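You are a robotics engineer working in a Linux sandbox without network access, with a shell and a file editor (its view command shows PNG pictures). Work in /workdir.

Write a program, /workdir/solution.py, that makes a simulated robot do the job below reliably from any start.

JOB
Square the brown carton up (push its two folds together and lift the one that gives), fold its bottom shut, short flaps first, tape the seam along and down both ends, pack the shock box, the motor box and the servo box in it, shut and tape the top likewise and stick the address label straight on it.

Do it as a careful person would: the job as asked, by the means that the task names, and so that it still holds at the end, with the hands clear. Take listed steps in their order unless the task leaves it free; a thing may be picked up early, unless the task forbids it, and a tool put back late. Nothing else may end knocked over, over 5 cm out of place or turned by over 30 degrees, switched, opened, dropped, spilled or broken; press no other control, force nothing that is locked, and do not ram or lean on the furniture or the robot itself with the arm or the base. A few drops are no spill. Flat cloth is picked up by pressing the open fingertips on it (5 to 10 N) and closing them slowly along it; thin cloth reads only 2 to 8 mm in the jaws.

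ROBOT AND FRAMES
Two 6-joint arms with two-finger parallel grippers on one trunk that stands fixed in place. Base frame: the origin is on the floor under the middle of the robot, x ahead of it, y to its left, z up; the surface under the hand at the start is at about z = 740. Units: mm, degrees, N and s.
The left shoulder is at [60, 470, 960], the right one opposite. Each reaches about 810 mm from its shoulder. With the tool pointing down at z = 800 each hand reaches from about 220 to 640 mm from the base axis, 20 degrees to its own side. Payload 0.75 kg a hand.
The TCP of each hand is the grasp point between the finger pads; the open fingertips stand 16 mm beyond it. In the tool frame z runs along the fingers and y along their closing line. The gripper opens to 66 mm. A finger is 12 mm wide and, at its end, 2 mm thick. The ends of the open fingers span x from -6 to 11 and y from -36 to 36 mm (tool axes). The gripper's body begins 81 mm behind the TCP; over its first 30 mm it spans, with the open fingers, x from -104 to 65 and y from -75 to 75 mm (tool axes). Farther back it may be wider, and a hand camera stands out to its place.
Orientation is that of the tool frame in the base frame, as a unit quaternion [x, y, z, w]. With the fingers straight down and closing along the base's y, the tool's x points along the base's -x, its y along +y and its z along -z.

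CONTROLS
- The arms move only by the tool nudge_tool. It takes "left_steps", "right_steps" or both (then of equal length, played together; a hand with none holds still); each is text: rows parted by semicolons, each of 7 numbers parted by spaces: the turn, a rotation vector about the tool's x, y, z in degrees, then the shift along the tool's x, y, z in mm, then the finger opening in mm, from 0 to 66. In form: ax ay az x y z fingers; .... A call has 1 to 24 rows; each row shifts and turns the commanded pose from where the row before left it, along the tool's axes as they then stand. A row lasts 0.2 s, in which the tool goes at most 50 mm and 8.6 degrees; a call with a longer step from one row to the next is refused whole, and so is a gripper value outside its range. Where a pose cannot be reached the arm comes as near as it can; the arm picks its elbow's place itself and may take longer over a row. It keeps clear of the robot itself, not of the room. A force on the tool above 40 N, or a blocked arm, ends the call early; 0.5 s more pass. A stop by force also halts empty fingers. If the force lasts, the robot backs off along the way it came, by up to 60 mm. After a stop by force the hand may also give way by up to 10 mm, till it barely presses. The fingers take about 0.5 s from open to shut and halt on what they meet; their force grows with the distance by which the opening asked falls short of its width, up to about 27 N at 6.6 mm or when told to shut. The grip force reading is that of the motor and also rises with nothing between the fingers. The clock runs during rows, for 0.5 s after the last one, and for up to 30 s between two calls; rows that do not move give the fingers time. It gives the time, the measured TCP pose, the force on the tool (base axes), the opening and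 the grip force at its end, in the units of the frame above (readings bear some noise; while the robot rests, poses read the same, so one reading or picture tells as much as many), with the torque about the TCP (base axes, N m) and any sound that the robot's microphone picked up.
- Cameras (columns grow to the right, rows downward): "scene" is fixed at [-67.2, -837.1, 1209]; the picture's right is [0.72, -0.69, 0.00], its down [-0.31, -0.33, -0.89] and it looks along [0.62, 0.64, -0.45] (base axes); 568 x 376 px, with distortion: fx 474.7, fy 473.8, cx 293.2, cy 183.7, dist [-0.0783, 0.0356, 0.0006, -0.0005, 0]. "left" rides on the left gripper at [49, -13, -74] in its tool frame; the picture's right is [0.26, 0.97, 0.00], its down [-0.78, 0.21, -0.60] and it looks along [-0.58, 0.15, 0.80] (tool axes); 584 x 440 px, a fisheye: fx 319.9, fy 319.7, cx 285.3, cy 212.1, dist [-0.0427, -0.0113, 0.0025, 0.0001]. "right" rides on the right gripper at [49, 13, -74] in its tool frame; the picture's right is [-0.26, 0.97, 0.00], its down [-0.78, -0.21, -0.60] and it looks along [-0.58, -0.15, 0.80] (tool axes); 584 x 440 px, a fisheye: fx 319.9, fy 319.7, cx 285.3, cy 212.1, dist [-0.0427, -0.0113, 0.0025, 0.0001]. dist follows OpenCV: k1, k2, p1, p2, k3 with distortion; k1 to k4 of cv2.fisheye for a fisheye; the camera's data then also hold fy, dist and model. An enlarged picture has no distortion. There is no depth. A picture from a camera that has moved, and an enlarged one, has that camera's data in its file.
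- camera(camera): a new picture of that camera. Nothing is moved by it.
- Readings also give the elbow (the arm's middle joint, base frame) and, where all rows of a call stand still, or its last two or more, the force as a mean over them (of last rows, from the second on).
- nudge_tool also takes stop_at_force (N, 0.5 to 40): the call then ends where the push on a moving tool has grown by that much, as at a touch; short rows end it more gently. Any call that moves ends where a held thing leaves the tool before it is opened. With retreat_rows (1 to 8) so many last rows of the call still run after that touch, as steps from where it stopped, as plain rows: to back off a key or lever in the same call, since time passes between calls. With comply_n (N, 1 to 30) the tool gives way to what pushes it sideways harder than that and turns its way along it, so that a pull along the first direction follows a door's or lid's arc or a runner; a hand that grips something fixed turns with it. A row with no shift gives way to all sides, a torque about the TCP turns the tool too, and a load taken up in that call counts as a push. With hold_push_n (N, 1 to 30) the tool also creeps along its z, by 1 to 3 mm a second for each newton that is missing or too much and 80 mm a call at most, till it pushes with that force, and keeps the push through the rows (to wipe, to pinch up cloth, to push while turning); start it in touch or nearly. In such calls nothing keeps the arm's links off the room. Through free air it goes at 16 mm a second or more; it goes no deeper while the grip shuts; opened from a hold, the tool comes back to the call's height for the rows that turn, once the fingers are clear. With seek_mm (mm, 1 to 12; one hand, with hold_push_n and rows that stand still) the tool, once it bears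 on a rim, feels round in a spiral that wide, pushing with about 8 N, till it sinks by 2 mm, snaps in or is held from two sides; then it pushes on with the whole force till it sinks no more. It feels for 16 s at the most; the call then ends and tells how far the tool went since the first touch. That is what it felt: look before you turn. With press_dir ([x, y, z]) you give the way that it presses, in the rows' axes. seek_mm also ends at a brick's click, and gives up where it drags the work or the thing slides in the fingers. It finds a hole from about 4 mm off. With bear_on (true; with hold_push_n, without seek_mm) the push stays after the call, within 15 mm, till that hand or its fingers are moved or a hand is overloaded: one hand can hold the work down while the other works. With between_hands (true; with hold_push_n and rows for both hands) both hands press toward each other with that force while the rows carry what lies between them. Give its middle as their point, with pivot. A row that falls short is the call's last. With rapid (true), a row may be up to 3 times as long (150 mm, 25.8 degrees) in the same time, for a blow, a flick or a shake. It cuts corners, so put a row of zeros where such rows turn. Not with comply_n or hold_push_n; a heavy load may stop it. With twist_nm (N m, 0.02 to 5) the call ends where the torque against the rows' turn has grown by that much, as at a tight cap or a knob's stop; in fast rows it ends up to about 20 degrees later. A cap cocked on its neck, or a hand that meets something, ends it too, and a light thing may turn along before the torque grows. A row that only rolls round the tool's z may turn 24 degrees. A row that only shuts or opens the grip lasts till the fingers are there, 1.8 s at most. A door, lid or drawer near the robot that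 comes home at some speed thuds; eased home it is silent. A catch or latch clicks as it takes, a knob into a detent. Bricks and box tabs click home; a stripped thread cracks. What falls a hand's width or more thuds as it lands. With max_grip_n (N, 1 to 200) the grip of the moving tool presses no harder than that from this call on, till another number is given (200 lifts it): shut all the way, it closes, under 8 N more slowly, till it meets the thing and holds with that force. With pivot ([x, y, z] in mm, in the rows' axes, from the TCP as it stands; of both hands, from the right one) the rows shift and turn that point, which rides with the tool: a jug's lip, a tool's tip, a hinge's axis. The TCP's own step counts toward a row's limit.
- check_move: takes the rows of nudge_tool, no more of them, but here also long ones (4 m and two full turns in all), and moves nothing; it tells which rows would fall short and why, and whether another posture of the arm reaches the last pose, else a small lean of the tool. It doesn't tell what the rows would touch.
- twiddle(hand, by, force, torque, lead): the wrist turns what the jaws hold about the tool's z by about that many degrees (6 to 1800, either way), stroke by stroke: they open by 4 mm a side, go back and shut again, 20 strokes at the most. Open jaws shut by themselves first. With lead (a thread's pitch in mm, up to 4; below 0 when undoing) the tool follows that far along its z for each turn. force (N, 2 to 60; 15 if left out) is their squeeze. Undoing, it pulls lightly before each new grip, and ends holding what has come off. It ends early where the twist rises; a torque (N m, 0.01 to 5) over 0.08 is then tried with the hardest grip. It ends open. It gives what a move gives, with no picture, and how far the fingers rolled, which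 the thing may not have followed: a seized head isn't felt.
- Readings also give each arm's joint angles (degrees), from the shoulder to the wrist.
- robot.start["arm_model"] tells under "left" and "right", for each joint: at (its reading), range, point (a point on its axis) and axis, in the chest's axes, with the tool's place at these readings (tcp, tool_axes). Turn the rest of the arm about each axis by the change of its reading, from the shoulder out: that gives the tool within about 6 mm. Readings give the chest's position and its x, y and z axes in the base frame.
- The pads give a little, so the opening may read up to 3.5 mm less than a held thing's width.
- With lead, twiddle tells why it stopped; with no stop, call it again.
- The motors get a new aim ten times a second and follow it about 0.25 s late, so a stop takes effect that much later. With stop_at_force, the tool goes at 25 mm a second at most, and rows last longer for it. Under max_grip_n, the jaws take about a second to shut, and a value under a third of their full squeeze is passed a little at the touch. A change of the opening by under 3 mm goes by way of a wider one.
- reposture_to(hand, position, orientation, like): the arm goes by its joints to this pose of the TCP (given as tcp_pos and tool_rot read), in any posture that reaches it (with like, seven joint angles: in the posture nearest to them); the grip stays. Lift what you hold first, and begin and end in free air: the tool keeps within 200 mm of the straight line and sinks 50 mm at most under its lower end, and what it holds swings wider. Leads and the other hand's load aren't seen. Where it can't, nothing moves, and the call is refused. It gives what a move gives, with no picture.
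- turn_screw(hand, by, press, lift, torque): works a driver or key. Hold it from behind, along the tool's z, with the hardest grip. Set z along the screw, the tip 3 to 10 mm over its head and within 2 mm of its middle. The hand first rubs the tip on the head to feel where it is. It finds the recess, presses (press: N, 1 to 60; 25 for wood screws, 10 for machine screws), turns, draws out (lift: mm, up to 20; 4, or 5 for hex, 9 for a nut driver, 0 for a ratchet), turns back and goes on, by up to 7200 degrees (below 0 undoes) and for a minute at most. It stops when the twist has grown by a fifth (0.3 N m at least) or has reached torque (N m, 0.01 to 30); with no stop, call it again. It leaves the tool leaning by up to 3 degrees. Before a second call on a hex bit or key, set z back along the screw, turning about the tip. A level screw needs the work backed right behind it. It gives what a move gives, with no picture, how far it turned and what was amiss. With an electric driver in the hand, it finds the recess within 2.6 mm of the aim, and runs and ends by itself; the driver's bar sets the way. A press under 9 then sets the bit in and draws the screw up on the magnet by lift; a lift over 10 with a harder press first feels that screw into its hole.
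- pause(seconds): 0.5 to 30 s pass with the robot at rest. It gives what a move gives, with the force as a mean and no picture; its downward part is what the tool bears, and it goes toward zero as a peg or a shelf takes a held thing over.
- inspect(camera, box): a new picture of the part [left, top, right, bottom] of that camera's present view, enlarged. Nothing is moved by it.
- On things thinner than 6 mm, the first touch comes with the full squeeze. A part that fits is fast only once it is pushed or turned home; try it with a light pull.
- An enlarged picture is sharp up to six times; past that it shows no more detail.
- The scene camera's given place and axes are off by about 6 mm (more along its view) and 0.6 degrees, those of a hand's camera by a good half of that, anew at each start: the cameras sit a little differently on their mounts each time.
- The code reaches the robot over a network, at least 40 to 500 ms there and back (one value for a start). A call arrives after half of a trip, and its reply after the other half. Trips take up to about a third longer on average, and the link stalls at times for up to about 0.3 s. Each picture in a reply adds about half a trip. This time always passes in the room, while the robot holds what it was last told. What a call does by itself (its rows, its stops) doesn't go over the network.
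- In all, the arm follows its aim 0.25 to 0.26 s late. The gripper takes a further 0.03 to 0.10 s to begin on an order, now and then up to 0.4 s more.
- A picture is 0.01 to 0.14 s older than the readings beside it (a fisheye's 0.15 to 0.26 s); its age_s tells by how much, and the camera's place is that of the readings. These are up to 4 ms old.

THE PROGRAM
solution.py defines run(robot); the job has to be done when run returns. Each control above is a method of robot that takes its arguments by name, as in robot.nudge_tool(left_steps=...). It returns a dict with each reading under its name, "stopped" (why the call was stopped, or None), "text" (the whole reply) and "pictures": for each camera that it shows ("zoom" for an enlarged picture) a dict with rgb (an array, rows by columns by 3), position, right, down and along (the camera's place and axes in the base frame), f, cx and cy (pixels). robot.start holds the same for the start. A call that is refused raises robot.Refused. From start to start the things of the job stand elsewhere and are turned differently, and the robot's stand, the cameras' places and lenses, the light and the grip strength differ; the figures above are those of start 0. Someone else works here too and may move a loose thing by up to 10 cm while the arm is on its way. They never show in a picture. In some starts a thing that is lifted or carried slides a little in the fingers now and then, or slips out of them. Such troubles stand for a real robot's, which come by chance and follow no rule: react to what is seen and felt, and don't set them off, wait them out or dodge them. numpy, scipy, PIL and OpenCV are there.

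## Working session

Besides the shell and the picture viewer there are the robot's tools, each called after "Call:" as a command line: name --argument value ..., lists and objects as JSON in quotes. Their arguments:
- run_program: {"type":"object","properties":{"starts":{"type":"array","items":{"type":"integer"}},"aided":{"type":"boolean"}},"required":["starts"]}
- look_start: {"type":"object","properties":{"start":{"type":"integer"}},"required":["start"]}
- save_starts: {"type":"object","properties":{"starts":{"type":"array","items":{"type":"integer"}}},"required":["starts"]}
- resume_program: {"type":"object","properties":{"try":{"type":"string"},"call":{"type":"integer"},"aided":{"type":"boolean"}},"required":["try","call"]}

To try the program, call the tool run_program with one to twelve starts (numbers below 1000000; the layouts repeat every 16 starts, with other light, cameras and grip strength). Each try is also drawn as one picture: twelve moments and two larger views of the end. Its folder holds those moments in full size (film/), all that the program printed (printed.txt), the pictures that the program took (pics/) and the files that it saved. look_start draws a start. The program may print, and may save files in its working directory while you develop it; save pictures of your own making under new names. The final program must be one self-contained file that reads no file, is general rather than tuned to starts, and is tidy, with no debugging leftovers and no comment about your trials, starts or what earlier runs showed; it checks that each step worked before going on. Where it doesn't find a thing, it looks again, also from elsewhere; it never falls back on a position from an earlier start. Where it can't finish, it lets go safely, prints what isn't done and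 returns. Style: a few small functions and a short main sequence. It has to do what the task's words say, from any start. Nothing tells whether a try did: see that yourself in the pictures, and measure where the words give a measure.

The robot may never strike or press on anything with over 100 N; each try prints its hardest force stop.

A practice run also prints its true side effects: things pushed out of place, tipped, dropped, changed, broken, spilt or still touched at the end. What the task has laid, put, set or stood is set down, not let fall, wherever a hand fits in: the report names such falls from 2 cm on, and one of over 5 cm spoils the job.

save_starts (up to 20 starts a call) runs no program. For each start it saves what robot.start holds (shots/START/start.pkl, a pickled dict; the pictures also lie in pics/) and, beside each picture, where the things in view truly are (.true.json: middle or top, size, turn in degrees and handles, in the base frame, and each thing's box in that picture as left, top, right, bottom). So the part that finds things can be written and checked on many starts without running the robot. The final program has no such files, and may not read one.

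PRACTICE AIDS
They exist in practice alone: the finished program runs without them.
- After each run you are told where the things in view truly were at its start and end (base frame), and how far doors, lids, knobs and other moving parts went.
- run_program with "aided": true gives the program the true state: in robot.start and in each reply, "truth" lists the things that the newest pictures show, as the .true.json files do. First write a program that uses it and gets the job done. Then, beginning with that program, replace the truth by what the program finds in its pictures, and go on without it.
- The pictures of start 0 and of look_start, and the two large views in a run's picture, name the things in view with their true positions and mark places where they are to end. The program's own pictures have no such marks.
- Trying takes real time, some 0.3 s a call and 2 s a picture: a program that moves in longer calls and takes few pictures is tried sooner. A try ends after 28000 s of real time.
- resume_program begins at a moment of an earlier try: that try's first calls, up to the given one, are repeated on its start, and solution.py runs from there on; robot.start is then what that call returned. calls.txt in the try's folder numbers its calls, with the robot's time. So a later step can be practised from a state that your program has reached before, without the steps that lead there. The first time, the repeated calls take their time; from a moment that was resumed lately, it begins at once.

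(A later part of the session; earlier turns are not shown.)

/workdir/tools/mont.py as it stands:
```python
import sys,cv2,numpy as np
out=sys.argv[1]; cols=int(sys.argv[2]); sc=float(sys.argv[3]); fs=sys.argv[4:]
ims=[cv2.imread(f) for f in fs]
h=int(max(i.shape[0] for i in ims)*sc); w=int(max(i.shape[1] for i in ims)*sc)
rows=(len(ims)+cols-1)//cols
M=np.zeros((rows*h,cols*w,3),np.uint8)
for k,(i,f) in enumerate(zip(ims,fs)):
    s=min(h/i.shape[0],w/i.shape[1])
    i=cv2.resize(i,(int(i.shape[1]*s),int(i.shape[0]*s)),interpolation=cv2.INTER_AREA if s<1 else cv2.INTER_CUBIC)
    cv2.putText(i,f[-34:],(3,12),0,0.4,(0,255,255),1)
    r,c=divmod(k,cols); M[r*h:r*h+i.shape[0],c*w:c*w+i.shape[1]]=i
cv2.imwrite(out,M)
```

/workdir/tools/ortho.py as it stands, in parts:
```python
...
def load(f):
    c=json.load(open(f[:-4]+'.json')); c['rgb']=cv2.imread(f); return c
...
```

View /workdir/tmp/m.jpg

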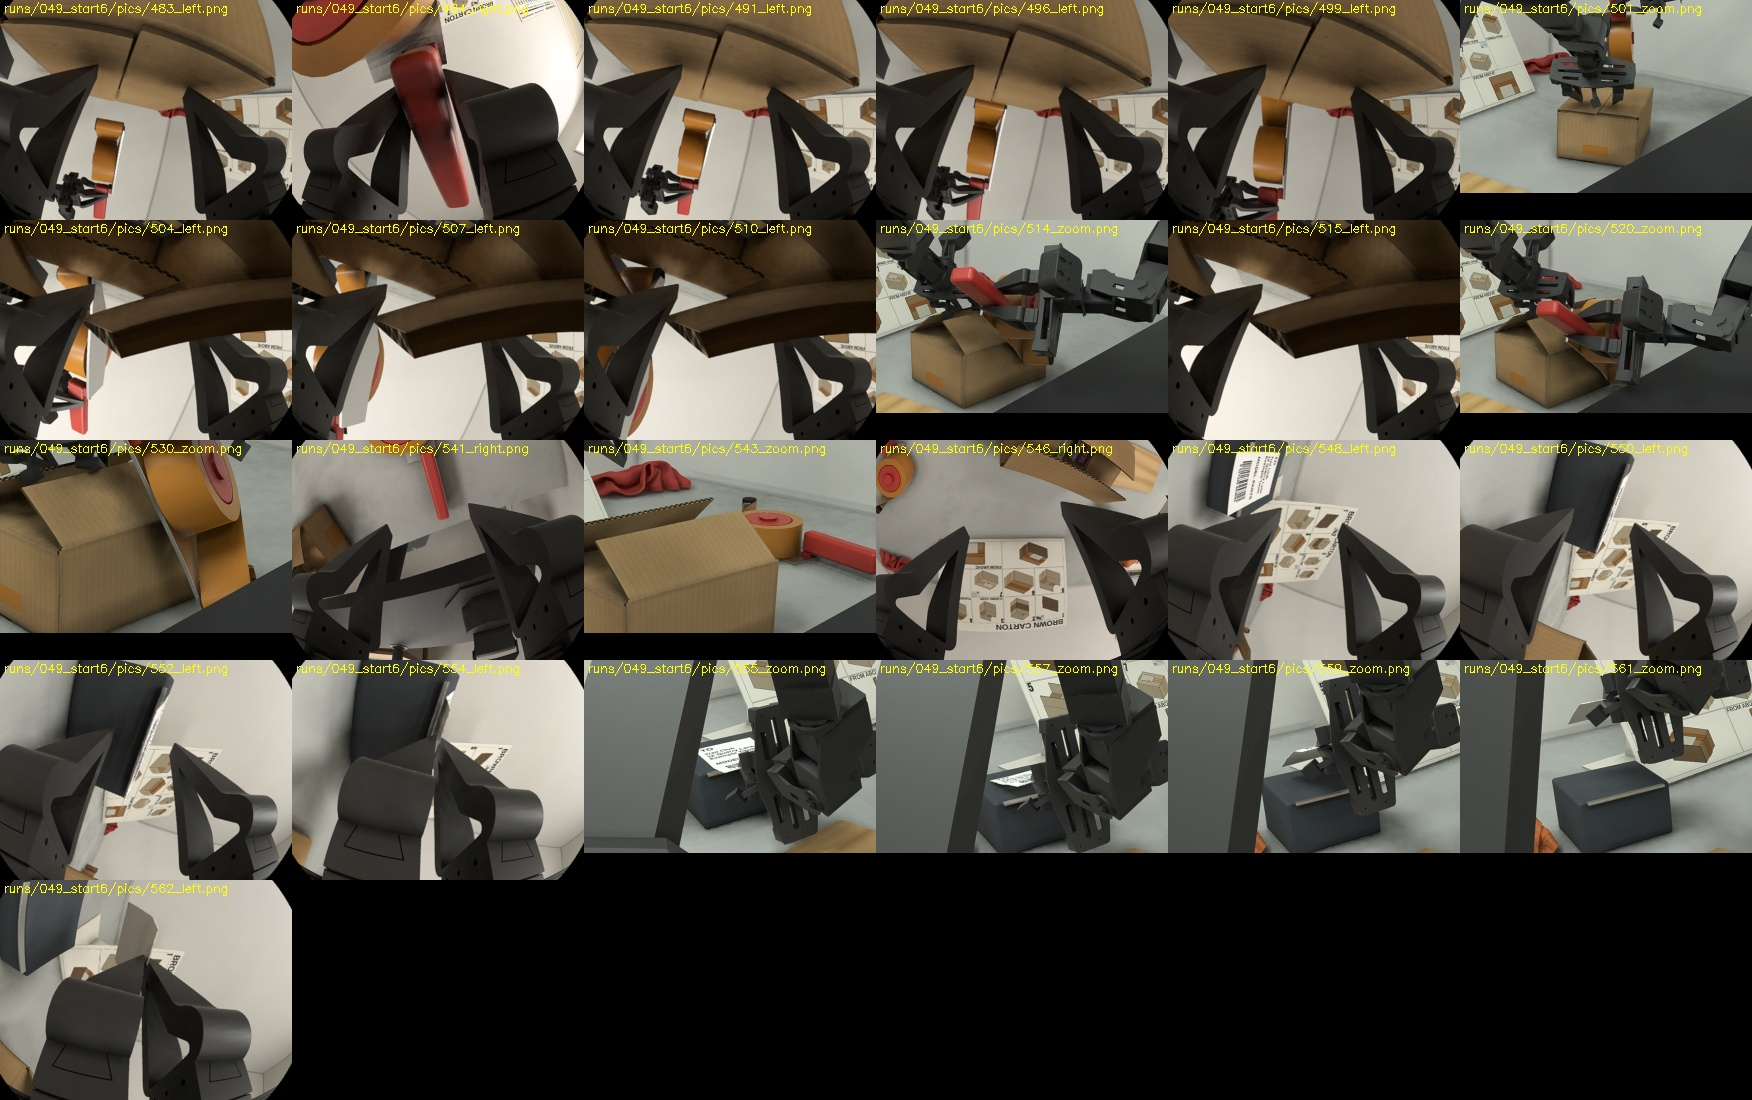

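```bash
cd /workdir && cat tools/cam0.py; cat tools/ortho.py; cat tools/last.sh; ls runs/049_start6/pics | tail -4; cat runs/049_start6/pics/548_left.json; python3 -c "
import pickle
for e in pickle.load(open('runs/049_start6/log.pkl','rb')):
    if e[0]==473: print(e[1],e[2],e[3].keys()); print(e[3]['truth'][:3])
s=pickle.load(open('shots/0/start.pkl','rb')); print({k:v for k,v in s['pictures']['left'].items() if k!='rgb'})"
```

```text
import json,pickle,numpy as np,cv2,itertools
from scipy.spatial.transform import Rotation as Rot
from scipy.optimize import least_squares
def proj(c,R,p,P):
    q=(P-p)@R
    if c['model']=='fisheye':
        r=np.hypot(q[:,0],q[:,1]); th=np.arctan2(r,q[:,2]); k=c['dist']
        td=th*(1+k[0]*th**2+k[1]*th**4+k[2]*th**6+k[3]*th**8); xy=q[:,:2]*(td/r)[:,None]
    else:
        xy=q[:,:2]/q[:,2:]; r2=(xy**2).sum(1)[:,None];k=c['dist']; xy=xy*(1+k[0]*r2+k[1]*r2**2)
    return xy*[c['f'],c['fy']]+[c['cx'],c['cy']]
np.set_printoptions(precision=1,suppress=True,linewidth=200)
for s in range(16):
    d=pickle.load(open(f'shots/{s}/start.pkl','rb'))
    for cam in ['left']:
        c=d['pictures'][cam]; R=np.array([c['right'],c['down'],c['along']]).T; p=np.array(c['position'])
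        obs=[]
        for t in json.load(open(f'shots/{s}/pics/000_{cam}.true.json'))['things']:
            if 'box' in t and t['name'] in('shock box','motor box','servo box','label feeder','spares board'):
                P=np.array(list(itertools.product([-.5,.5],repeat=3)))*t['size']
                P=Rot.from_euler('z',t['yaw'],degrees=True).apply(P)+t['centre']; obs.append((P,t['box']))
        def res(x):
            R2=Rot.from_rotvec(x[:3],degrees=True).as_matrix()@R
            return np.concatenate([np.r_[(u:=proj(c,R2,p+x[3:],P)).min(0),u.max(0)]-b for P,b in obs])
        o=least_squares(res,np.zeros(6),loss='soft_l1')
        tcp=np.array(d[cam+'_tcp_pos']); e=Rot.from_rotvec(o.x[:3],degrees=True).apply(tcp-p)+p+o.x[3:]-tcp
        print(s,cam,len(obs),'rot',o.x[:3],'cam',o.x[3:],'tcp',e,'rms',o.fun.std().round(1),c['rgb'].shape,c['f'],d['pictures']['scene']['rgb'].shape,d['pictures']['scene']['f'],np.array(d['pictures']['scene']['position']))
import sys,json,cv2,numpy as np
sys.path.insert(0,'src')
from lib0 import *
def load(f):
    c=json.load(open(f[:-4]+'.json')); c['rgb']=cv2.imread(f); return c
def proj(c,P):
    q=(P-np.array(c['position']))@np.array([c['right'],c['down'],c['along']]).T
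    d=c.get('dist')
    if c.get('model')=='fisheye' or (d is not None and len(d)==4):
        r=np.hypot(q[...,0],q[...,1]); t=np.arctan2(r,q[...,2]); k=t*(1+d[0]*t**2+d[1]*t**4+d[2]*t**6+d[3]*t**8)/np.maximum(r,1e-9); xy=q[...,:2]*k[...,None]
    else:
        xy=q[...,:2]/q[...,2:]
        if d is not None:
            r2=(xy**2).sum(-1,keepdims=True); xy=xy*(1+d[0]*r2+d[1]*r2**2)
    return xy*[c['f'],c.get('fy',c['f'])]+[c['cx'],c['cy']]
def ortho(c,O,ex,ey,xs,ys,k):
    gx,gy=np.meshgrid(np.arange(xs[0],xs[1],1/k),np.arange(ys[1],ys[0],-1/k))
    uv=proj(c,O+gx[...,None]*ex+gy[...,None]*ey).astype(np.float32)
    im=cv2.remap(c['rgb'],uv,None,cv2.INTER_CUBIC); im=(255*(im/255.)**.6).astype(np.uint8); ov=im.copy()
    for x in range(xs[0],xs[1],20): cv2.line(ov,(int((x-xs[0])*k),0),(int((x-xs[0])*k),9999),(255,255,0),1); cv2.putText(im,str(x),(int((x-xs[0])*k)+2,12),0,.4,(0,255,255))
    for y in range(ys[0],ys[1],20): cv2.line(ov,(0,int((ys[1]-y)*k)),(9999,int((ys[1]-y)*k)),(255,255,0),1); cv2.putText(im,str(y),(2,int((ys[1]-y)*k)-2),0,.4,(0,255,255))
    return cv2.addWeighted(im,.75,ov,.25,0)
#!/bin/bash
# usage: last.sh [cols] [scale] [dir]
d=${3:-$(ls -d runs/* | sort | tail -1)}; echo $d; date
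grep -v "^ *$" $d/printed.txt | cut -c1-260 | head -${HEAD:-150}
fs=$(ls $d/pics/*.png | grep -v '/000_' | grep -E "${ONLY:-.}")
[ -n "$fs" ] && python3 tools/mont.py tmp/m.jpg ${1:-4} ${2:-0.7} $fs
561_zoom.json
561_zoom.png
562_left.json
562_left.png
{"position": [398.7, 221.0, 923.5], "right": [0.2393, 0.2382, 0.9413], "down": [-0.6115, -0.7162, 0.3366], "along": [0.7543, -0.6561, -0.0257], "f": 319.9, "cx": 285.3, "cy": 212.1, "fy": 319.7, "dist": [-0.0427, -0.0113, 0.0025, 0.0001], "model": "fisheye", "age_s": 0.227}camera {'camera': 'left'} dict_keys(['stopped', 'taken', 'truth'])
[{'name': 'brown carton', 'centre': [462.0, -97.0, 792.0], 'size': [210.0, 101.0, 4.0], 'yaw': -99.0, 'tilt': 90, 'foot_top_z': [742.0, 843.0]}, {'name': 'motor box', 'centre': [389.0, -96.0, 765.0], 'size': [76.0, 42.0, 42.0], 'yaw': 172.0, 'tilt': 0, 'foot_top_z': [743.0, 786.0]}, {'name': 'servo box', 'centre': [400.0, -25.0, 763.0], 'size': [62.0, 46.0, 32.0], 'yaw': 171.0, 'tilt': 0, 'foot_top_z': [747.0, 779.0]}]
{'position': array([ 299.7,   39.4, 1045.1]), 'right': array([-0.2516,  0.9676,  0.0171]), 'down': array([0.7848, 0.1938, 0.5886]), 'along': array([ 0.5662,  0.1615, -0.8083]), 'f': 319.9, 'cx': 285.3, 'cy': 212.1, 'fy': 319.7, 'dist': array([-0.0427, -0.0113,  0.0025,  0.0001]), 'model': 'fisheye', 'age_s': 0.21}
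```

```bash
cd /workdir; ls; ls src tools; ls runs | tail -20; wc -l src/*.py
```

```text
pics
runs
shots
solution.py
src
start0
tmp
tools
src:
core.py
dbg.py
e1.py
e1_025.py
e1_026.py
e1_027.py
e1_031.py
e1_033.py
e1_034.py
e1_037.py
e1_038.py
e1_039.py
e1_041.py
e1_042.py
e1_043.py
e1_044.py
e1_046.py
e1_047.py
e1_048.py
e_sq.py
lib0.py

tools:
cam0.py
dry.py
gam.py
jerr.py
last.sh
mk.py
mont.py
ortho.py
seam.py
stiff.py
top.py
top2.py
030_start6
031_start6
032_start6
033_start6
034_start6
035_start6
036_start6
037_start6
038_start6
039_start6
040_start6
041_start6
042_start6
043_start6
044_start6
045_start6
046_start6
047_start6
048_start6
049_start6
  259 src/core.py
   49 src/dbg.py
   58 src/e1.py
   31 src/e1_025.py
   39 src/e1_026.py
   14 src/e1_027.py
   22 src/e1_031.py
   30 src/e1_033.py
   16 src/e1_034.py
   25 src/e1_037.py
   29 src/e1_038.py
   26 src/e1_039.py
   19 src/e1_041.py
   19 src/e1_042.py
   18 src/e1_043.py
   69 src/e1_044.py
   69 src/e1_046.py
   66 src/e1_047.py
   58 src/e1_048.py
   25 src/e_sq.py
  167 src/lib0.py
 1108 total
```

```bash
cd /workdir; cat src/core.py; cat src/dbg.py
```

```text
import cv2
import numpy as np
from scipy.optimize import least_squares
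from scipy.spatial.transform import Rotation

X, Y, Z = np.eye(3)
TABLE = 740.0


class Failed(Exception):
    """A step of the job could not be done."""


# ---------------------------------------------------------------- geometry

def sin(deg):
    return np.sin(np.radians(deg))


def cos(deg):
    return np.cos(np.radians(deg))


def unit(v):
    return np.asarray(v, float) / np.linalg.norm(v)


def heading(v):
    return np.degrees(np.arctan2(v[1], v[0]))


def wrap(deg, period=360):
    return (deg + period / 2) % period - period / 2


def turn(axis, deg=1.0):
    return Rotation.from_rotvec(np.asarray(axis, float) * deg, degrees=True).as_matrix()


def rotvec(R):
    return Rotation.from_matrix(R).as_rotvec(degrees=True)


def axes(z, x):
    """The orientation with its z along z and its x as near to x as can be."""
    z = unit(z)
    y = unit(np.cross(z, x))
    return np.column_stack([np.cross(y, z), y, z])


def pointing(azimuth, tilt=0.0, roll=0.0):
    """Fingers raised by tilt from straight down toward azimuth; without roll the camera is below."""
    return turn(Z, azimuth) @ turn(Y, 180 - tilt) @ turn(Z, roll)


class Pose:
    """A place p with axes R. For a hand, p lies between the fingertips and gap is their opening."""

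    def __init__(self, p=(0, 0, 0), R=np.eye(3), gap=None):
        self.p, self.R, self.gap = np.array(p, float), R, gap

    def __matmul__(self, other):
        return Pose(self.at(other.p), self.R @ other.R, other.gap)

    def __add__(self, shift):
        return Pose(self.p + shift, self.R, self.gap)

    def at(self, points):
        return np.asarray(points, float) @ self.R.T + self.p

    def inverse(self):
        return Pose(-self.p @ self.R, self.R.T)

    def opened(self, gap):
        return Pose(self.p, self.R, gap)

    def toward(self, other, part):
        R = self.R @ turn(rotvec(self.R.T @ other.R), part)
        return Pose(self.p + (other.p - self.p) * part, R, other.gap)

    @property
    def yaw(self):
        return heading(self.R[:, 0])


def placed(x, y, yaw, z=TABLE):
    return Pose((x, y, z), turn(Z, yaw))


# ---------------------------------------------------------------- arms

class Arm:
    """One arm's kinematics, and the commands that make up for its soft joints."""

    UPPER, FORE, HAND = np.array([59.55, 0, 300]), 300.0, np.array([3, 0, 216.0])
    TIP = np.array([3, 0, 16.0])
    FLANGE = np.column_stack([-Z, Y, X])
    LIMITS = np.array([[-175, -104, 30, -165, -105, -175], [175, 70, 178, 165, 126, 175]])
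    STIFFNESS = np.array([1.1, 6.0, 4.0, 1.2, 1.1, 0.2])    # N m per degree

    def __init__(self, name, side):
        self.name = name
        self.shoulder = np.array([60, -470 * side, 960.0])
        self.signs = np.array([side, 1, 1, side, 1, side])
        self.drag = np.zeros(6)
        self.push = np.zeros(3)
        self.point = np.zeros(3)    # where the push acts, in the hand's axes
        self.goal = self.sent = self.pose = self.joints = self.force = None

    def forward(self, joints):
        q = joints * self.signs
        upper = turn(Z, q[0]) @ turn(Y, q[1])
        fore = upper @ turn(Y, q[2] - 90)
        R = fore @ Rotation.from_euler("XYX", q[3:], degrees=True).as_matrix() @ self.FLANGE
        return Pose(self.shoulder + upper @ self.UPPER + fore[:, 0] * self.FORE + R @ self.HAND, R)

    def wrist(self, pose):
        return pose.at(-self.HAND) - self.shoulder

    def stretch(self, pose):
        return np.linalg.norm(self.wrist(pose))

    def postures(self, pose):
        """The two sets of joint angles that reach pose."""
        w, upper = self.wrist(pose), np.linalg.norm(self.UPPER)
        d = min(np.linalg.norm(w), upper + self.FORE - 0.01)
        bend = np.degrees(np.arccos((d * d - upper ** 2 - self.FORE ** 2) / (2 * upper * self.FORE)))
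        rise = np.degrees(np.arcsin(unit(w)[2]) + np.arcsin(self.FORE * sin(bend) / d))
        crook = np.degrees(np.arcsin(self.UPPER[0] / upper))
        arm = [heading(w), 90 - rise - crook, bend + crook]
        fore = turn(Z, arm[0]) @ turn(Y, bend - rise)
        a, b, c = Rotation.from_matrix(fore.T @ pose.R @ self.FLANGE.T).as_euler("XYX", degrees=True)
        return [np.r_[arm, a, b, c] * self.signs, np.r_[arm, wrap(a + 180), -b, wrap(c + 180)] * self.signs]

    def follow(self, pose, joints):
        """The joint angles for pose that continue from joints."""
        return min((joints + wrap(q - joints) for q in self.postures(pose)), key=lambda q: abs(q - joints).max())

    def margin(self, joints):
        return min((joints - self.LIMITS[0]).min(), (self.LIMITS[1] - joints).min())

    def room(self, path, joints):
        """How far the joints stay from their ends along path, starting from joints."""
        least = self.margin(joints)
        for a, b in zip(path, path[1:]):
            for part in (0.25, 0.5, 0.75, 1):
                joints = self.follow(a.toward(b, part), joints)
                least = min(least, self.margin(joints))
        return least

    def ease(self, path):
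        """How many degrees path stays from the joints' ends and from a straight wrist."""
        bent = min(self.postures(pose)[0][4] for pose in path)
        return min(bent / 2 + 4, max(self.room(path, q) for q in self.postures(path[0])))

    def easiest(self, paths):
        """The first of paths that is easy, or else the least hard."""
        return max(paths, key=lambda path: min(self.ease(path), 14))

    def way_to(self, path):
        """Poses that lead to path[0] by turning the joints evenly, without the hand dipping on the way."""
        start = self.joints
        end = max(self.postures(path[0]), key=lambda q: min(self.room(path, q), 6) - abs(q - start).max() / 1000)
        count = 1 + int(max(abs(end - start).max() / 7, np.linalg.norm(path[0].p - self.goal.p) / 33))
        way = []
        for part in np.arange(1, count) / count:
            q = start + (end - start) * part
            for _ in range(3):
                pose = self.forward(q)
                dip = self.goal.toward(path[0], part).p[2] - pose.p[2]
                q[:3] = self.postures(pose + Z * max(dip, 0) * 0.7)[0][:3]
            way.append(self.forward(q).opened(path[0].gap))
        return way + [path[0]]

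    def command(self, pose, push):
        """What to send so that the hand comes to pose against sag and friction, pushing with push."""
        q = self.follow(pose, self.joints)
        self.drag = np.clip(self.drag + (q - self.joints) / 0.2, -1, 1)
        self.joints, self.goal, self.push = q, pose, push
        out = np.hypot(*self.wrist(pose)[:2]) / 400
        friction = np.array([0.15, 0.2 + 0.42 * out, 0.3, 0.18, 0.22, 0.05])
        sag = np.array([0, 0.25 + 0.67 * out, 0.35, 0, 0, 0])
        if push.any():
            here = self.forward(q).at(self.point)
            levers = np.array([self.forward(q + d).at(self.point) - here for d in np.eye(6) * np.degrees(0.001)])
            q = q + levers @ push / self.STIFFNESS
        return self.forward(q + friction * self.drag - sag).opened(pose.gap)

    def row(self, pose, push):
        """One row of nudge_tool."""
        to = self.command(pose, push) @ Pose(-self.TIP)
        step, self.sent = self.sent.inverse() @ to, to
        return " ".join(f"{v:.4f}" for v in (*rotvec(step.R), *step.p, pose.gap))

    def read(self, reply):
        tcp = Pose(reply[self.name + "_tcp_pos"], Rotation.from_quat(reply[self.name + "_tool_rot"]).as_matrix())
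        self.pose = tcp @ Pose(self.TIP, gap=reply[self.name + "_grip_width"])
        self.force = np.array(reply[self.name + "_force"])
        self.angles = np.delete(reply[self.name + "_joint angles"], 2)

    def rest(self, gap):
        """Take the measured pose as the commanded one, as the robot does after a stop."""
        self.goal, self.sent = self.pose.opened(gap), self.pose @ Pose(-self.TIP)
        self.joints, self.push = self.follow(self.pose, self.angles), np.zeros(3)


class Rig:
    """Moves the two arms along paths of fingertip poses."""

    def __init__(self, robot):
        self.robot = robot
        self.arms = self.left, self.right = Arm("left", -1), Arm("right", 1)
        self.read(robot.pause(seconds=0.5))
        for arm in self.arms:
            arm.rest(min(arm.pose.gap, 66))
            if not globals().get("STATE"):
                robot.reposture_to(hand=arm.name, position=arm.sent.p.tolist(), like=np.insert(arm.angles, 2, 0).tolist(),
                                   orientation=Rotation.from_matrix(arm.sent.R).as_quat().tolist())

    def read(self, reply):
        self.reply = reply
        for arm in self.arms:
            arm.read(reply)

    def move(self, paths, speed=30, spin=7, push=None, **options):
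        """Play the arms' paths together, at so many mm and degrees a row. Returns why it stopped early."""
        paths = {arm: path if isinstance(path, list) else [path] for arm, path in paths.items()}
        steps = [{arm: arm.goal for arm in paths}]
        for k in range(max(map(len, paths.values()))):
            here = steps[-1]
            there = {arm: path[min(k, len(path) - 1)] for arm, path in paths.items()}
            there = {arm: to.opened(here[arm].gap) if to.gap is None else to for arm, to in there.items()}
            legs = [here[arm].inverse() @ there[arm] for arm in paths]
            count = 1 + int(max(max(np.linalg.norm(s.p) / speed, np.linalg.norm(rotvec(s.R)) / spin) for s in legs))
            steps += [{arm: here[arm].toward(there[arm], (i + 1) / count) for arm in paths} for i in range(count)]
        for first in range(1, len(steps), 24):
            rows = {arm: [] for arm in paths}
            for k, step in enumerate(steps[first:first + 24], first):
                for arm in paths:
                    change = (push or {}).get(arm, 0) - arm.push
                    change *= min(1, max(3 / (np.linalg.norm(change) + 1e-9), 1 / (len(steps) - k)))
                    rows[arm].append(arm.row(step[arm], arm.push + change))
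            self.read(self.robot.nudge_tool(**{a.name + "_steps": ";".join(r) for a, r in rows.items()}, **options))
            if "out of reach" in self.reply["text"]:
                raise Failed("a hand cannot reach its place")
            if self.reply["stopped"]:
                for arm in paths:
                    arm.rest(arm.goal.gap)
                return self.reply["stopped"]
        return None

    def travel(self, paths, **options):
        """Bring each arm to the first pose of its path, in the posture from which the rest is easiest."""
        paths = {arm: path if isinstance(path, list) else [path] for arm, path in paths.items()}
        self.move({arm: arm.way_to(path) for arm, path in paths.items()}, **{"speed": 38, "spin": 7.5, **options})

    def grip(self, arm, gap, **options):
        self.move({arm: [arm.goal.opened(gap)] * 2}, push={arm: arm.push}, **options)
        return arm.pose.gap


# ---- development aids (not part of the final program)
import pickle, sys
np.set_printoptions(precision=1, suppress=True, linewidth=200)
class Spy:
    def __init__(s, robot): s.r = robot; s.start = robot.start; s.Refused = robot.Refused; s.truth = {}; s.told = {}; s.n = 0; s.log = []; s.quiet = False; s.rig = None; s.note(robot.start)
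    def note(s, r):
        if r.get("pictures"):
            for t in r.get("truth", []): s.truth[t["name"].replace("brown carton ", "")] = t
    def tell(s, r):
        out = {}
        for t in sorted(r.get("truth", []), key=lambda t: t["name"]):
            n = t["name"].replace("brown carton ", "")
            if "now" in t: out[n] = "".join(w[0] for w in n.split()) + f"={round(t['now'])}"
            elif "centre" in t and "shirt" not in n and not ("box" in n and getattr(s, "nobox", 0) is True): out[n] = f"{n.split()[-1] if 'box' not in n else n[:5]}{np.array(t.get('centre'), int)}y{t.get('yaw')}t{t.get('tilt')}"
            elif n == "inside": out[n] = f"in{np.array(t.get('top'), int)}"
        new = [o for n, o in out.items() if s.told.get(n) != o]; s.told.update(out)
        if new: print(f"{s.n}   T:", *new)
    def __getattr__(s, k):
        def f(**kw):
            s.n += 1; r = getattr(s.r, k)(**kw); s.note(r); g = getattr(s, "rig", None)
            s.log.append((s.n, k, {a: b for a, b in kw.items() if "steps" not in a}, {a: b for a, b in r.items() if a not in ("pictures", "text")}, g and [(a.goal.p, a.goal.R, a.goal.gap, a.sent.p, a.sent.R, a.drag, a.push, a.joints) for a in g.arms]))
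            if k in ("camera", "inspect"): s.tell(r)
            elif g:
                extra = [l for l in r["text"].split("\n") if "stopped" in l or "reach" in l or "sound" in l.lower() or "heard" in l]
                for a in g.arms:
                    if (a.name + "_steps" in kw or kw.get("hand") == a.name) and (extra or not s.quiet):
                        a.read(r); fr = sys._getframe(1)
                        while fr.f_code.co_name in ("move", "swing", "travel", "grip"): fr = fr.f_back
                        print(f"{s.n} {fr.f_code.co_name[:9]} {a.name[0]} {np.round(a.pose.p).astype(int)} e{a.pose.p - a.goal.p} r{np.round(rotvec(a.pose.R @ a.goal.R.T)).astype(int)} F{np.round(a.force).astype(int)} g{a.pose.gap}".replace("  ", " ").replace("[ ", "["), *[e[:150] for e in extra]); extra = []
            return r
        return f
def zoom(g, P, half=200):
    c = g.scene = getattr(g, "scene", None) or g.robot.start.get("pictures", {}).get("scene") or g.robot.camera(camera="scene")["pictures"]["scene"]
    q = np.array([c["right"], c["down"], c["along"]]) @ (P - np.array(c["position"]))
    u, v, k = c["cx"] + c["f"] * q[0] / q[2], c["cy"] + c["f"] * q[1] / q[2], c["f"] * half / q[2]
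    g.robot.inspect(camera="scene", box=[int(b) for b in [max(0, u - 1.5 * k), max(0, v - k), min(568, u + 1.5 * k), min(376, v + k)]])
def pic(g, cam="scene"): return g.robot.camera(camera=cam)["pictures"][cam]
def run(robot):
    spy = Spy(robot); g = (Job if "Job" in globals() else Rig)(spy); spy.rig = g
    if "STATE" in globals():
        spy.n += STATE[0]; spy.truth = {**STATE[2], **spy.truth}
        for a, v in zip(g.arms, STATE[1]):
            v = [np.array(x) for x in v]
            a.goal, a.sent, a.drag, a.push, a.joints = Pose(v[0], v[1], float(v[2])), Pose(v[3], v[4]), v[5], v[6], v[7]
    try: main(g)
    except Failed as e: print("FAILED", e)
    finally: pickle.dump(spy.log, open("log.pkl", "wb")); print(" " * 2700)
```

```bash
cd /workdir; cat tools/mk.py; cat tools/last.sh; cat tools/ortho.py; cat tools/cam0.py
```

```text
"""mk.py exp.py [start | rundir:call] [v]: builds solution.py from the parts and dry-runs it."""
import sys,os,pickle,json,io,contextlib,importlib
sys.path[:0]=['.','src']
import numpy as np, lib0
from lib0 import *
exp,where=sys.argv[1],sys.argv[2]
parts=[p for p in('core','vision','job') if os.path.exists(f'src/{p}.py')]+['dbg']
src=''.join(open(f'src/{p}.py').read() for p in parts)+open('src/'+exp).read()
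reading=None; T={}
if ':' in where:
    d,call=where.split(':'); call=int(call); n=int(d.split('start')[1])%16
    log=[e for e in pickle.load(open(d+'/log.pkl','rb')) if e[0]<=call]
    old=open(d+'/solution.py').read()
    if '\nSTATE=' in old: T=eval(old.split('\nSTATE=')[1].split('\n')[0])[2]
    for e in log:
        if e[1] in('camera','inspect'):
            for t in e[3].get('truth',[]): T[t['name'].replace('brown carton ','')]=t
        if 'left_tcp_pos' in e[3]: reading=e[3]
    st=[[np.asarray(x).tolist() for x in a] for a in log[-1][4]]
    src+='\nSTATE='+repr((call,st,T))+'\n'
else: n=int(where)%16
open('solution.py','w').write(src)
import solution
GUN={10:([437,-571,769],-3),6:([435,-467,769],-4),15:([503,-643,769],1)}
LIM=np.array([[-175,175],[-104,70],[12,178],[-175,175],[-105,126],[-175,175]])
class Mock:
    class Refused(Exception): pass
    def __init__(s):
        s.start=pickle.load(open(f'shots/{n}/start.pkl','rb')); s.T={}
        for c in ['scene','right','left']:
            for t in json.load(open(f'shots/{n}/pics/000_{c}.true.json'))['things']: s.T[t['name']]=t
        if n in GUN: s.T['red tape gun']=dict(name='red tape gun',centre=GUN[n][0],yaw=GUN[n][1],size=[307,125,58],tilt=0)
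        s.T.update({t['name']:t for t in T.values()})
        if reading: s.start.update(reading)
        s.start['truth']=list(s.T.values()); s.n=0; s.out=[]
        s.P={h:(np.array(s.start[h+'_tcp_pos']),Rot.from_quat(s.start[h+'_tool_rot']).as_matrix()) for h in SH}
        if reading: s.P={h:(np.array(a[3]),np.array(a[4])) for h,a in zip(SH,st)}; s.n=call
        s.q={h:np.delete(s.start[h+'_joint angles'],2) for h in SH}; s.g={L:66,R_:66}
    def reply(s):
        r=dict(s.start); r['text']=''; r['stopped']=None
        for h in SH:
            r[h+'_tcp_pos']=list(s.P[h][0]); r[h+'_tool_rot']=list(Rot.from_matrix(s.P[h][1]).as_quat()); r[h+'_joint angles']=list(np.insert(s.q[h],2,0)); r[h+'_grip_width']=s.g[h]
        return r
    def nudge_tool(s,left_steps=None,right_steps=None,**o):
        s.n+=1; w={}
        rows={h:[[float(x) for x in r.split()] for r in t.split(';')] for h,t in ((L,left_steps),(R_,right_steps)) if t}
        for k in range(len(next(iter(rows.values())))):
            for h in rows:
                r=rows[h][k]; p,R=s.P[h]; p,R=s.P[h]=(p+R@r[3:6],R@Rot.from_rotvec(r[:3],degrees=True).as_matrix()); s.g[h]=r[6]
                if np.linalg.norm(r[:3])>8.6 or np.linalg.norm(r[3:6])>50: w[h,'LONGROW']=1
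                qs=[ik(h,p,R,f) for f in (1,-1)]
                if qs[0] is None: w[h,'STRETCH']=round(reach(h,p,R)); continue
                q=min(qs,key=lambda q:abs(q-s.q[h]).max())
                if abs(q-s.q[h]).max()>30: w[h,'JUMP']=np.round(q)
                s.q[h]=q
                if (q<LIM[:,0]+2).any() or (q>LIM[:,1]-2).any(): w[h,'LIMIT']=np.round(q)
                o_=L if h==R_ else R_; other=np.vstack(list(hand_points(o_,*s.P[o_],s.g[o_]).values()))
                for part,P in hand_points(h,p,R,r[6]).items():
                    ds={n:box_dist(P,t['centre'],turn(Z,t['yaw']),t['size']) for n,t in s.T.items() if n in('label feeder','address label','shock box','motor box','servo box','red tape gun') and t['centre'][2]<830}
                    if 'red tape gun' in ds:
                        t=s.T['red tape gun']; Rg=turn(Z,t['yaw']); o0=np.array(t['centre'])-Rg@(93.5,17.6,0)
                        ds['red tape gun']=min(box_dist(P,o0+Rg@c,Rg,z) for c,z in (((0,0,0),(120,22,34)),((123,26,0),(100,100,50)),((123,26,0),(30,30,58)),((205,-15,0),(85,60,52))))
                    ds['platform']=box_dist(P,[-35,0,790],np.eye(3),[400,1300,90])
                    if part!='finger': ds['table']=P[:,2].min()-740
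                    if np.linalg.norm(s.P[L][0]-s.P[R_][0])<400: ds['hand']=np.linalg.norm(P[:,None]-other,axis=2).min()-5
                    for nm,d in ds.items():
                        if d<10: w[h,part,nm]=min(round(d),w.get((h,part,nm),99))
        if w or len(sys.argv)>3: s.out.append(f'call {s.n} '+' '.join(f"{'/'.join(k)}={v}" for k,v in w.items())+' '+' '.join(h[0]+str(np.round(s.q[h]).astype(int)) for h in rows))
        return s.reply()
    def reposture_to(s,hand,position,orientation,like):
        s.n+=1; s.P[hand]=(np.array(position),Rot.from_quat(orientation).as_matrix()); q=s.q[hand]=np.delete(like,2)
        if (q<LIM[:,0]+2).any() or (q>LIM[:,1]-2).any(): s.out.append(f'call {s.n} go LIMIT {hand} {q}')
        return s.reply()
    def __getattr__(s,k):
        def f(**kw):
            s.n+=1; r=s.reply(); r['pictures']=dict(r['pictures'],zoom=r['pictures']['scene']); return r
        return f
if 'nodry' not in sys.argv:
    m=Mock(); solution.DRY=True
    try:
        with contextlib.redirect_stdout(io.StringIO()) as o: solution.run(m)
    finally: print('\n'.join(m.out+[l for l in o.getvalue().split('\n') if 'FAILED' in l or 'ease' in l]) or 'clear'); os.remove('log.pkl')
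#!/bin/bash
# usage: last.sh [cols] [scale] [dir]
d=${3:-$(ls -d runs/* | sort | tail -1)}; echo $d; date
grep -v "^ *$" $d/printed.txt | cut -c1-260 | head -${HEAD:-150}
fs=$(ls $d/pics/*.png | grep -v '/000_' | grep -E "${ONLY:-.}")
[ -n "$fs" ] && python3 tools/mont.py tmp/m.jpg ${1:-4} ${2:-0.7} $fs
import sys,json,cv2,numpy as np
sys.path.insert(0,'src')
from lib0 import *
def load(f):
    c=json.load(open(f[:-4]+'.json')); c['rgb']=cv2.imread(f); return c
def proj(c,P):
    q=(P-np.array(c['position']))@np.array([c['right'],c['down'],c['along']]).T
    d=c.get('dist')
    if c.get('model')=='fisheye' or (d is not None and len(d)==4):
        r=np.hypot(q[...,0],q[...,1]); t=np.arctan2(r,q[...,2]); k=t*(1+d[0]*t**2+d[1]*t**4+d[2]*t**6+d[3]*t**8)/np.maximum(r,1e-9); xy=q[...,:2]*k[...,None]
    else:
        xy=q[...,:2]/q[...,2:]
        if d is not None:
            r2=(xy**2).sum(-1,keepdims=True); xy=xy*(1+d[0]*r2+d[1]*r2**2)
    return xy*[c['f'],c.get('fy',c['f'])]+[c['cx'],c['cy']]
def ortho(c,O,ex,ey,xs,ys,k):
    gx,gy=np.meshgrid(np.arange(xs[0],xs[1],1/k),np.arange(ys[1],ys[0],-1/k))
    uv=proj(c,O+gx[...,None]*ex+gy[...,None]*ey).astype(np.float32)
    im=cv2.remap(c['rgb'],uv,None,cv2.INTER_CUBIC); im=(255*(im/255.)**.6).astype(np.uint8); ov=im.copy()
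    for x in range(xs[0],xs[1],20): cv2.line(ov,(int((x-xs[0])*k),0),(int((x-xs[0])*k),9999),(255,255,0),1); cv2.putText(im,str(x),(int((x-xs[0])*k)+2,12),0,.4,(0,255,255))
    for y in range(ys[0],ys[1],20): cv2.line(ov,(0,int((ys[1]-y)*k)),(9999,int((ys[1]-y)*k)),(255,255,0),1); cv2.putText(im,str(y),(2,int((ys[1]-y)*k)-2),0,.4,(0,255,255))
    return cv2.addWeighted(im,.75,ov,.25,0)
import json,pickle,numpy as np,cv2,itertools
from scipy.spatial.transform import Rotation as Rot
from scipy.optimize import least_squares
def proj(c,R,p,P):
    q=(P-p)@R
    if c['model']=='fisheye':
        r=np.hypot(q[:,0],q[:,1]); th=np.arctan2(r,q[:,2]); k=c['dist']
        td=th*(1+k[0]*th**2+k[1]*th**4+k[2]*th**6+k[3]*th**8); xy=q[:,:2]*(td/r)[:,None]
    else:
        xy=q[:,:2]/q[:,2:]; r2=(xy**2).sum(1)[:,None];k=c['dist']; xy=xy*(1+k[0]*r2+k[1]*r2**2)
    return xy*[c['f'],c['fy']]+[c['cx'],c['cy']]
np.set_printoptions(precision=1,suppress=True,linewidth=200)
for s in range(16):
    d=pickle.load(open(f'shots/{s}/start.pkl','rb'))
    for cam in ['left']:
        c=d['pictures'][cam]; R=np.array([c['right'],c['down'],c['along']]).T; p=np.array(c['position'])
        obs=[]
        for t in json.load(open(f'shots/{s}/pics/000_{cam}.true.json'))['things']:
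            if 'box' in t and t['name'] in('shock box','motor box','servo box','label feeder','spares board'):
                P=np.array(list(itertools.product([-.5,.5],repeat=3)))*t['size']
                P=Rot.from_euler('z',t['yaw'],degrees=True).apply(P)+t['centre']; obs.append((P,t['box']))
        def res(x):
            R2=Rot.from_rotvec(x[:3],degrees=True).as_matrix()@R
            return np.concatenate([np.r_[(u:=proj(c,R2,p+x[3:],P)).min(0),u.max(0)]-b for P,b in obs])
        o=least_squares(res,np.zeros(6),loss='soft_l1')
        tcp=np.array(d[cam+'_tcp_pos']); e=Rot.from_rotvec(o.x[:3],degrees=True).apply(tcp-p)+p+o.x[3:]-tcp
        print(s,cam,len(obs),'rot',o.x[:3],'cam',o.x[3:],'tcp',e,'rms',o.fun.std().round(1),c['rgb'].shape,c['f'],d['pictures']['scene']['rgb'].shape,d['pictures']['scene']['f'],np.array(d['pictures']['scene']['position']))
```

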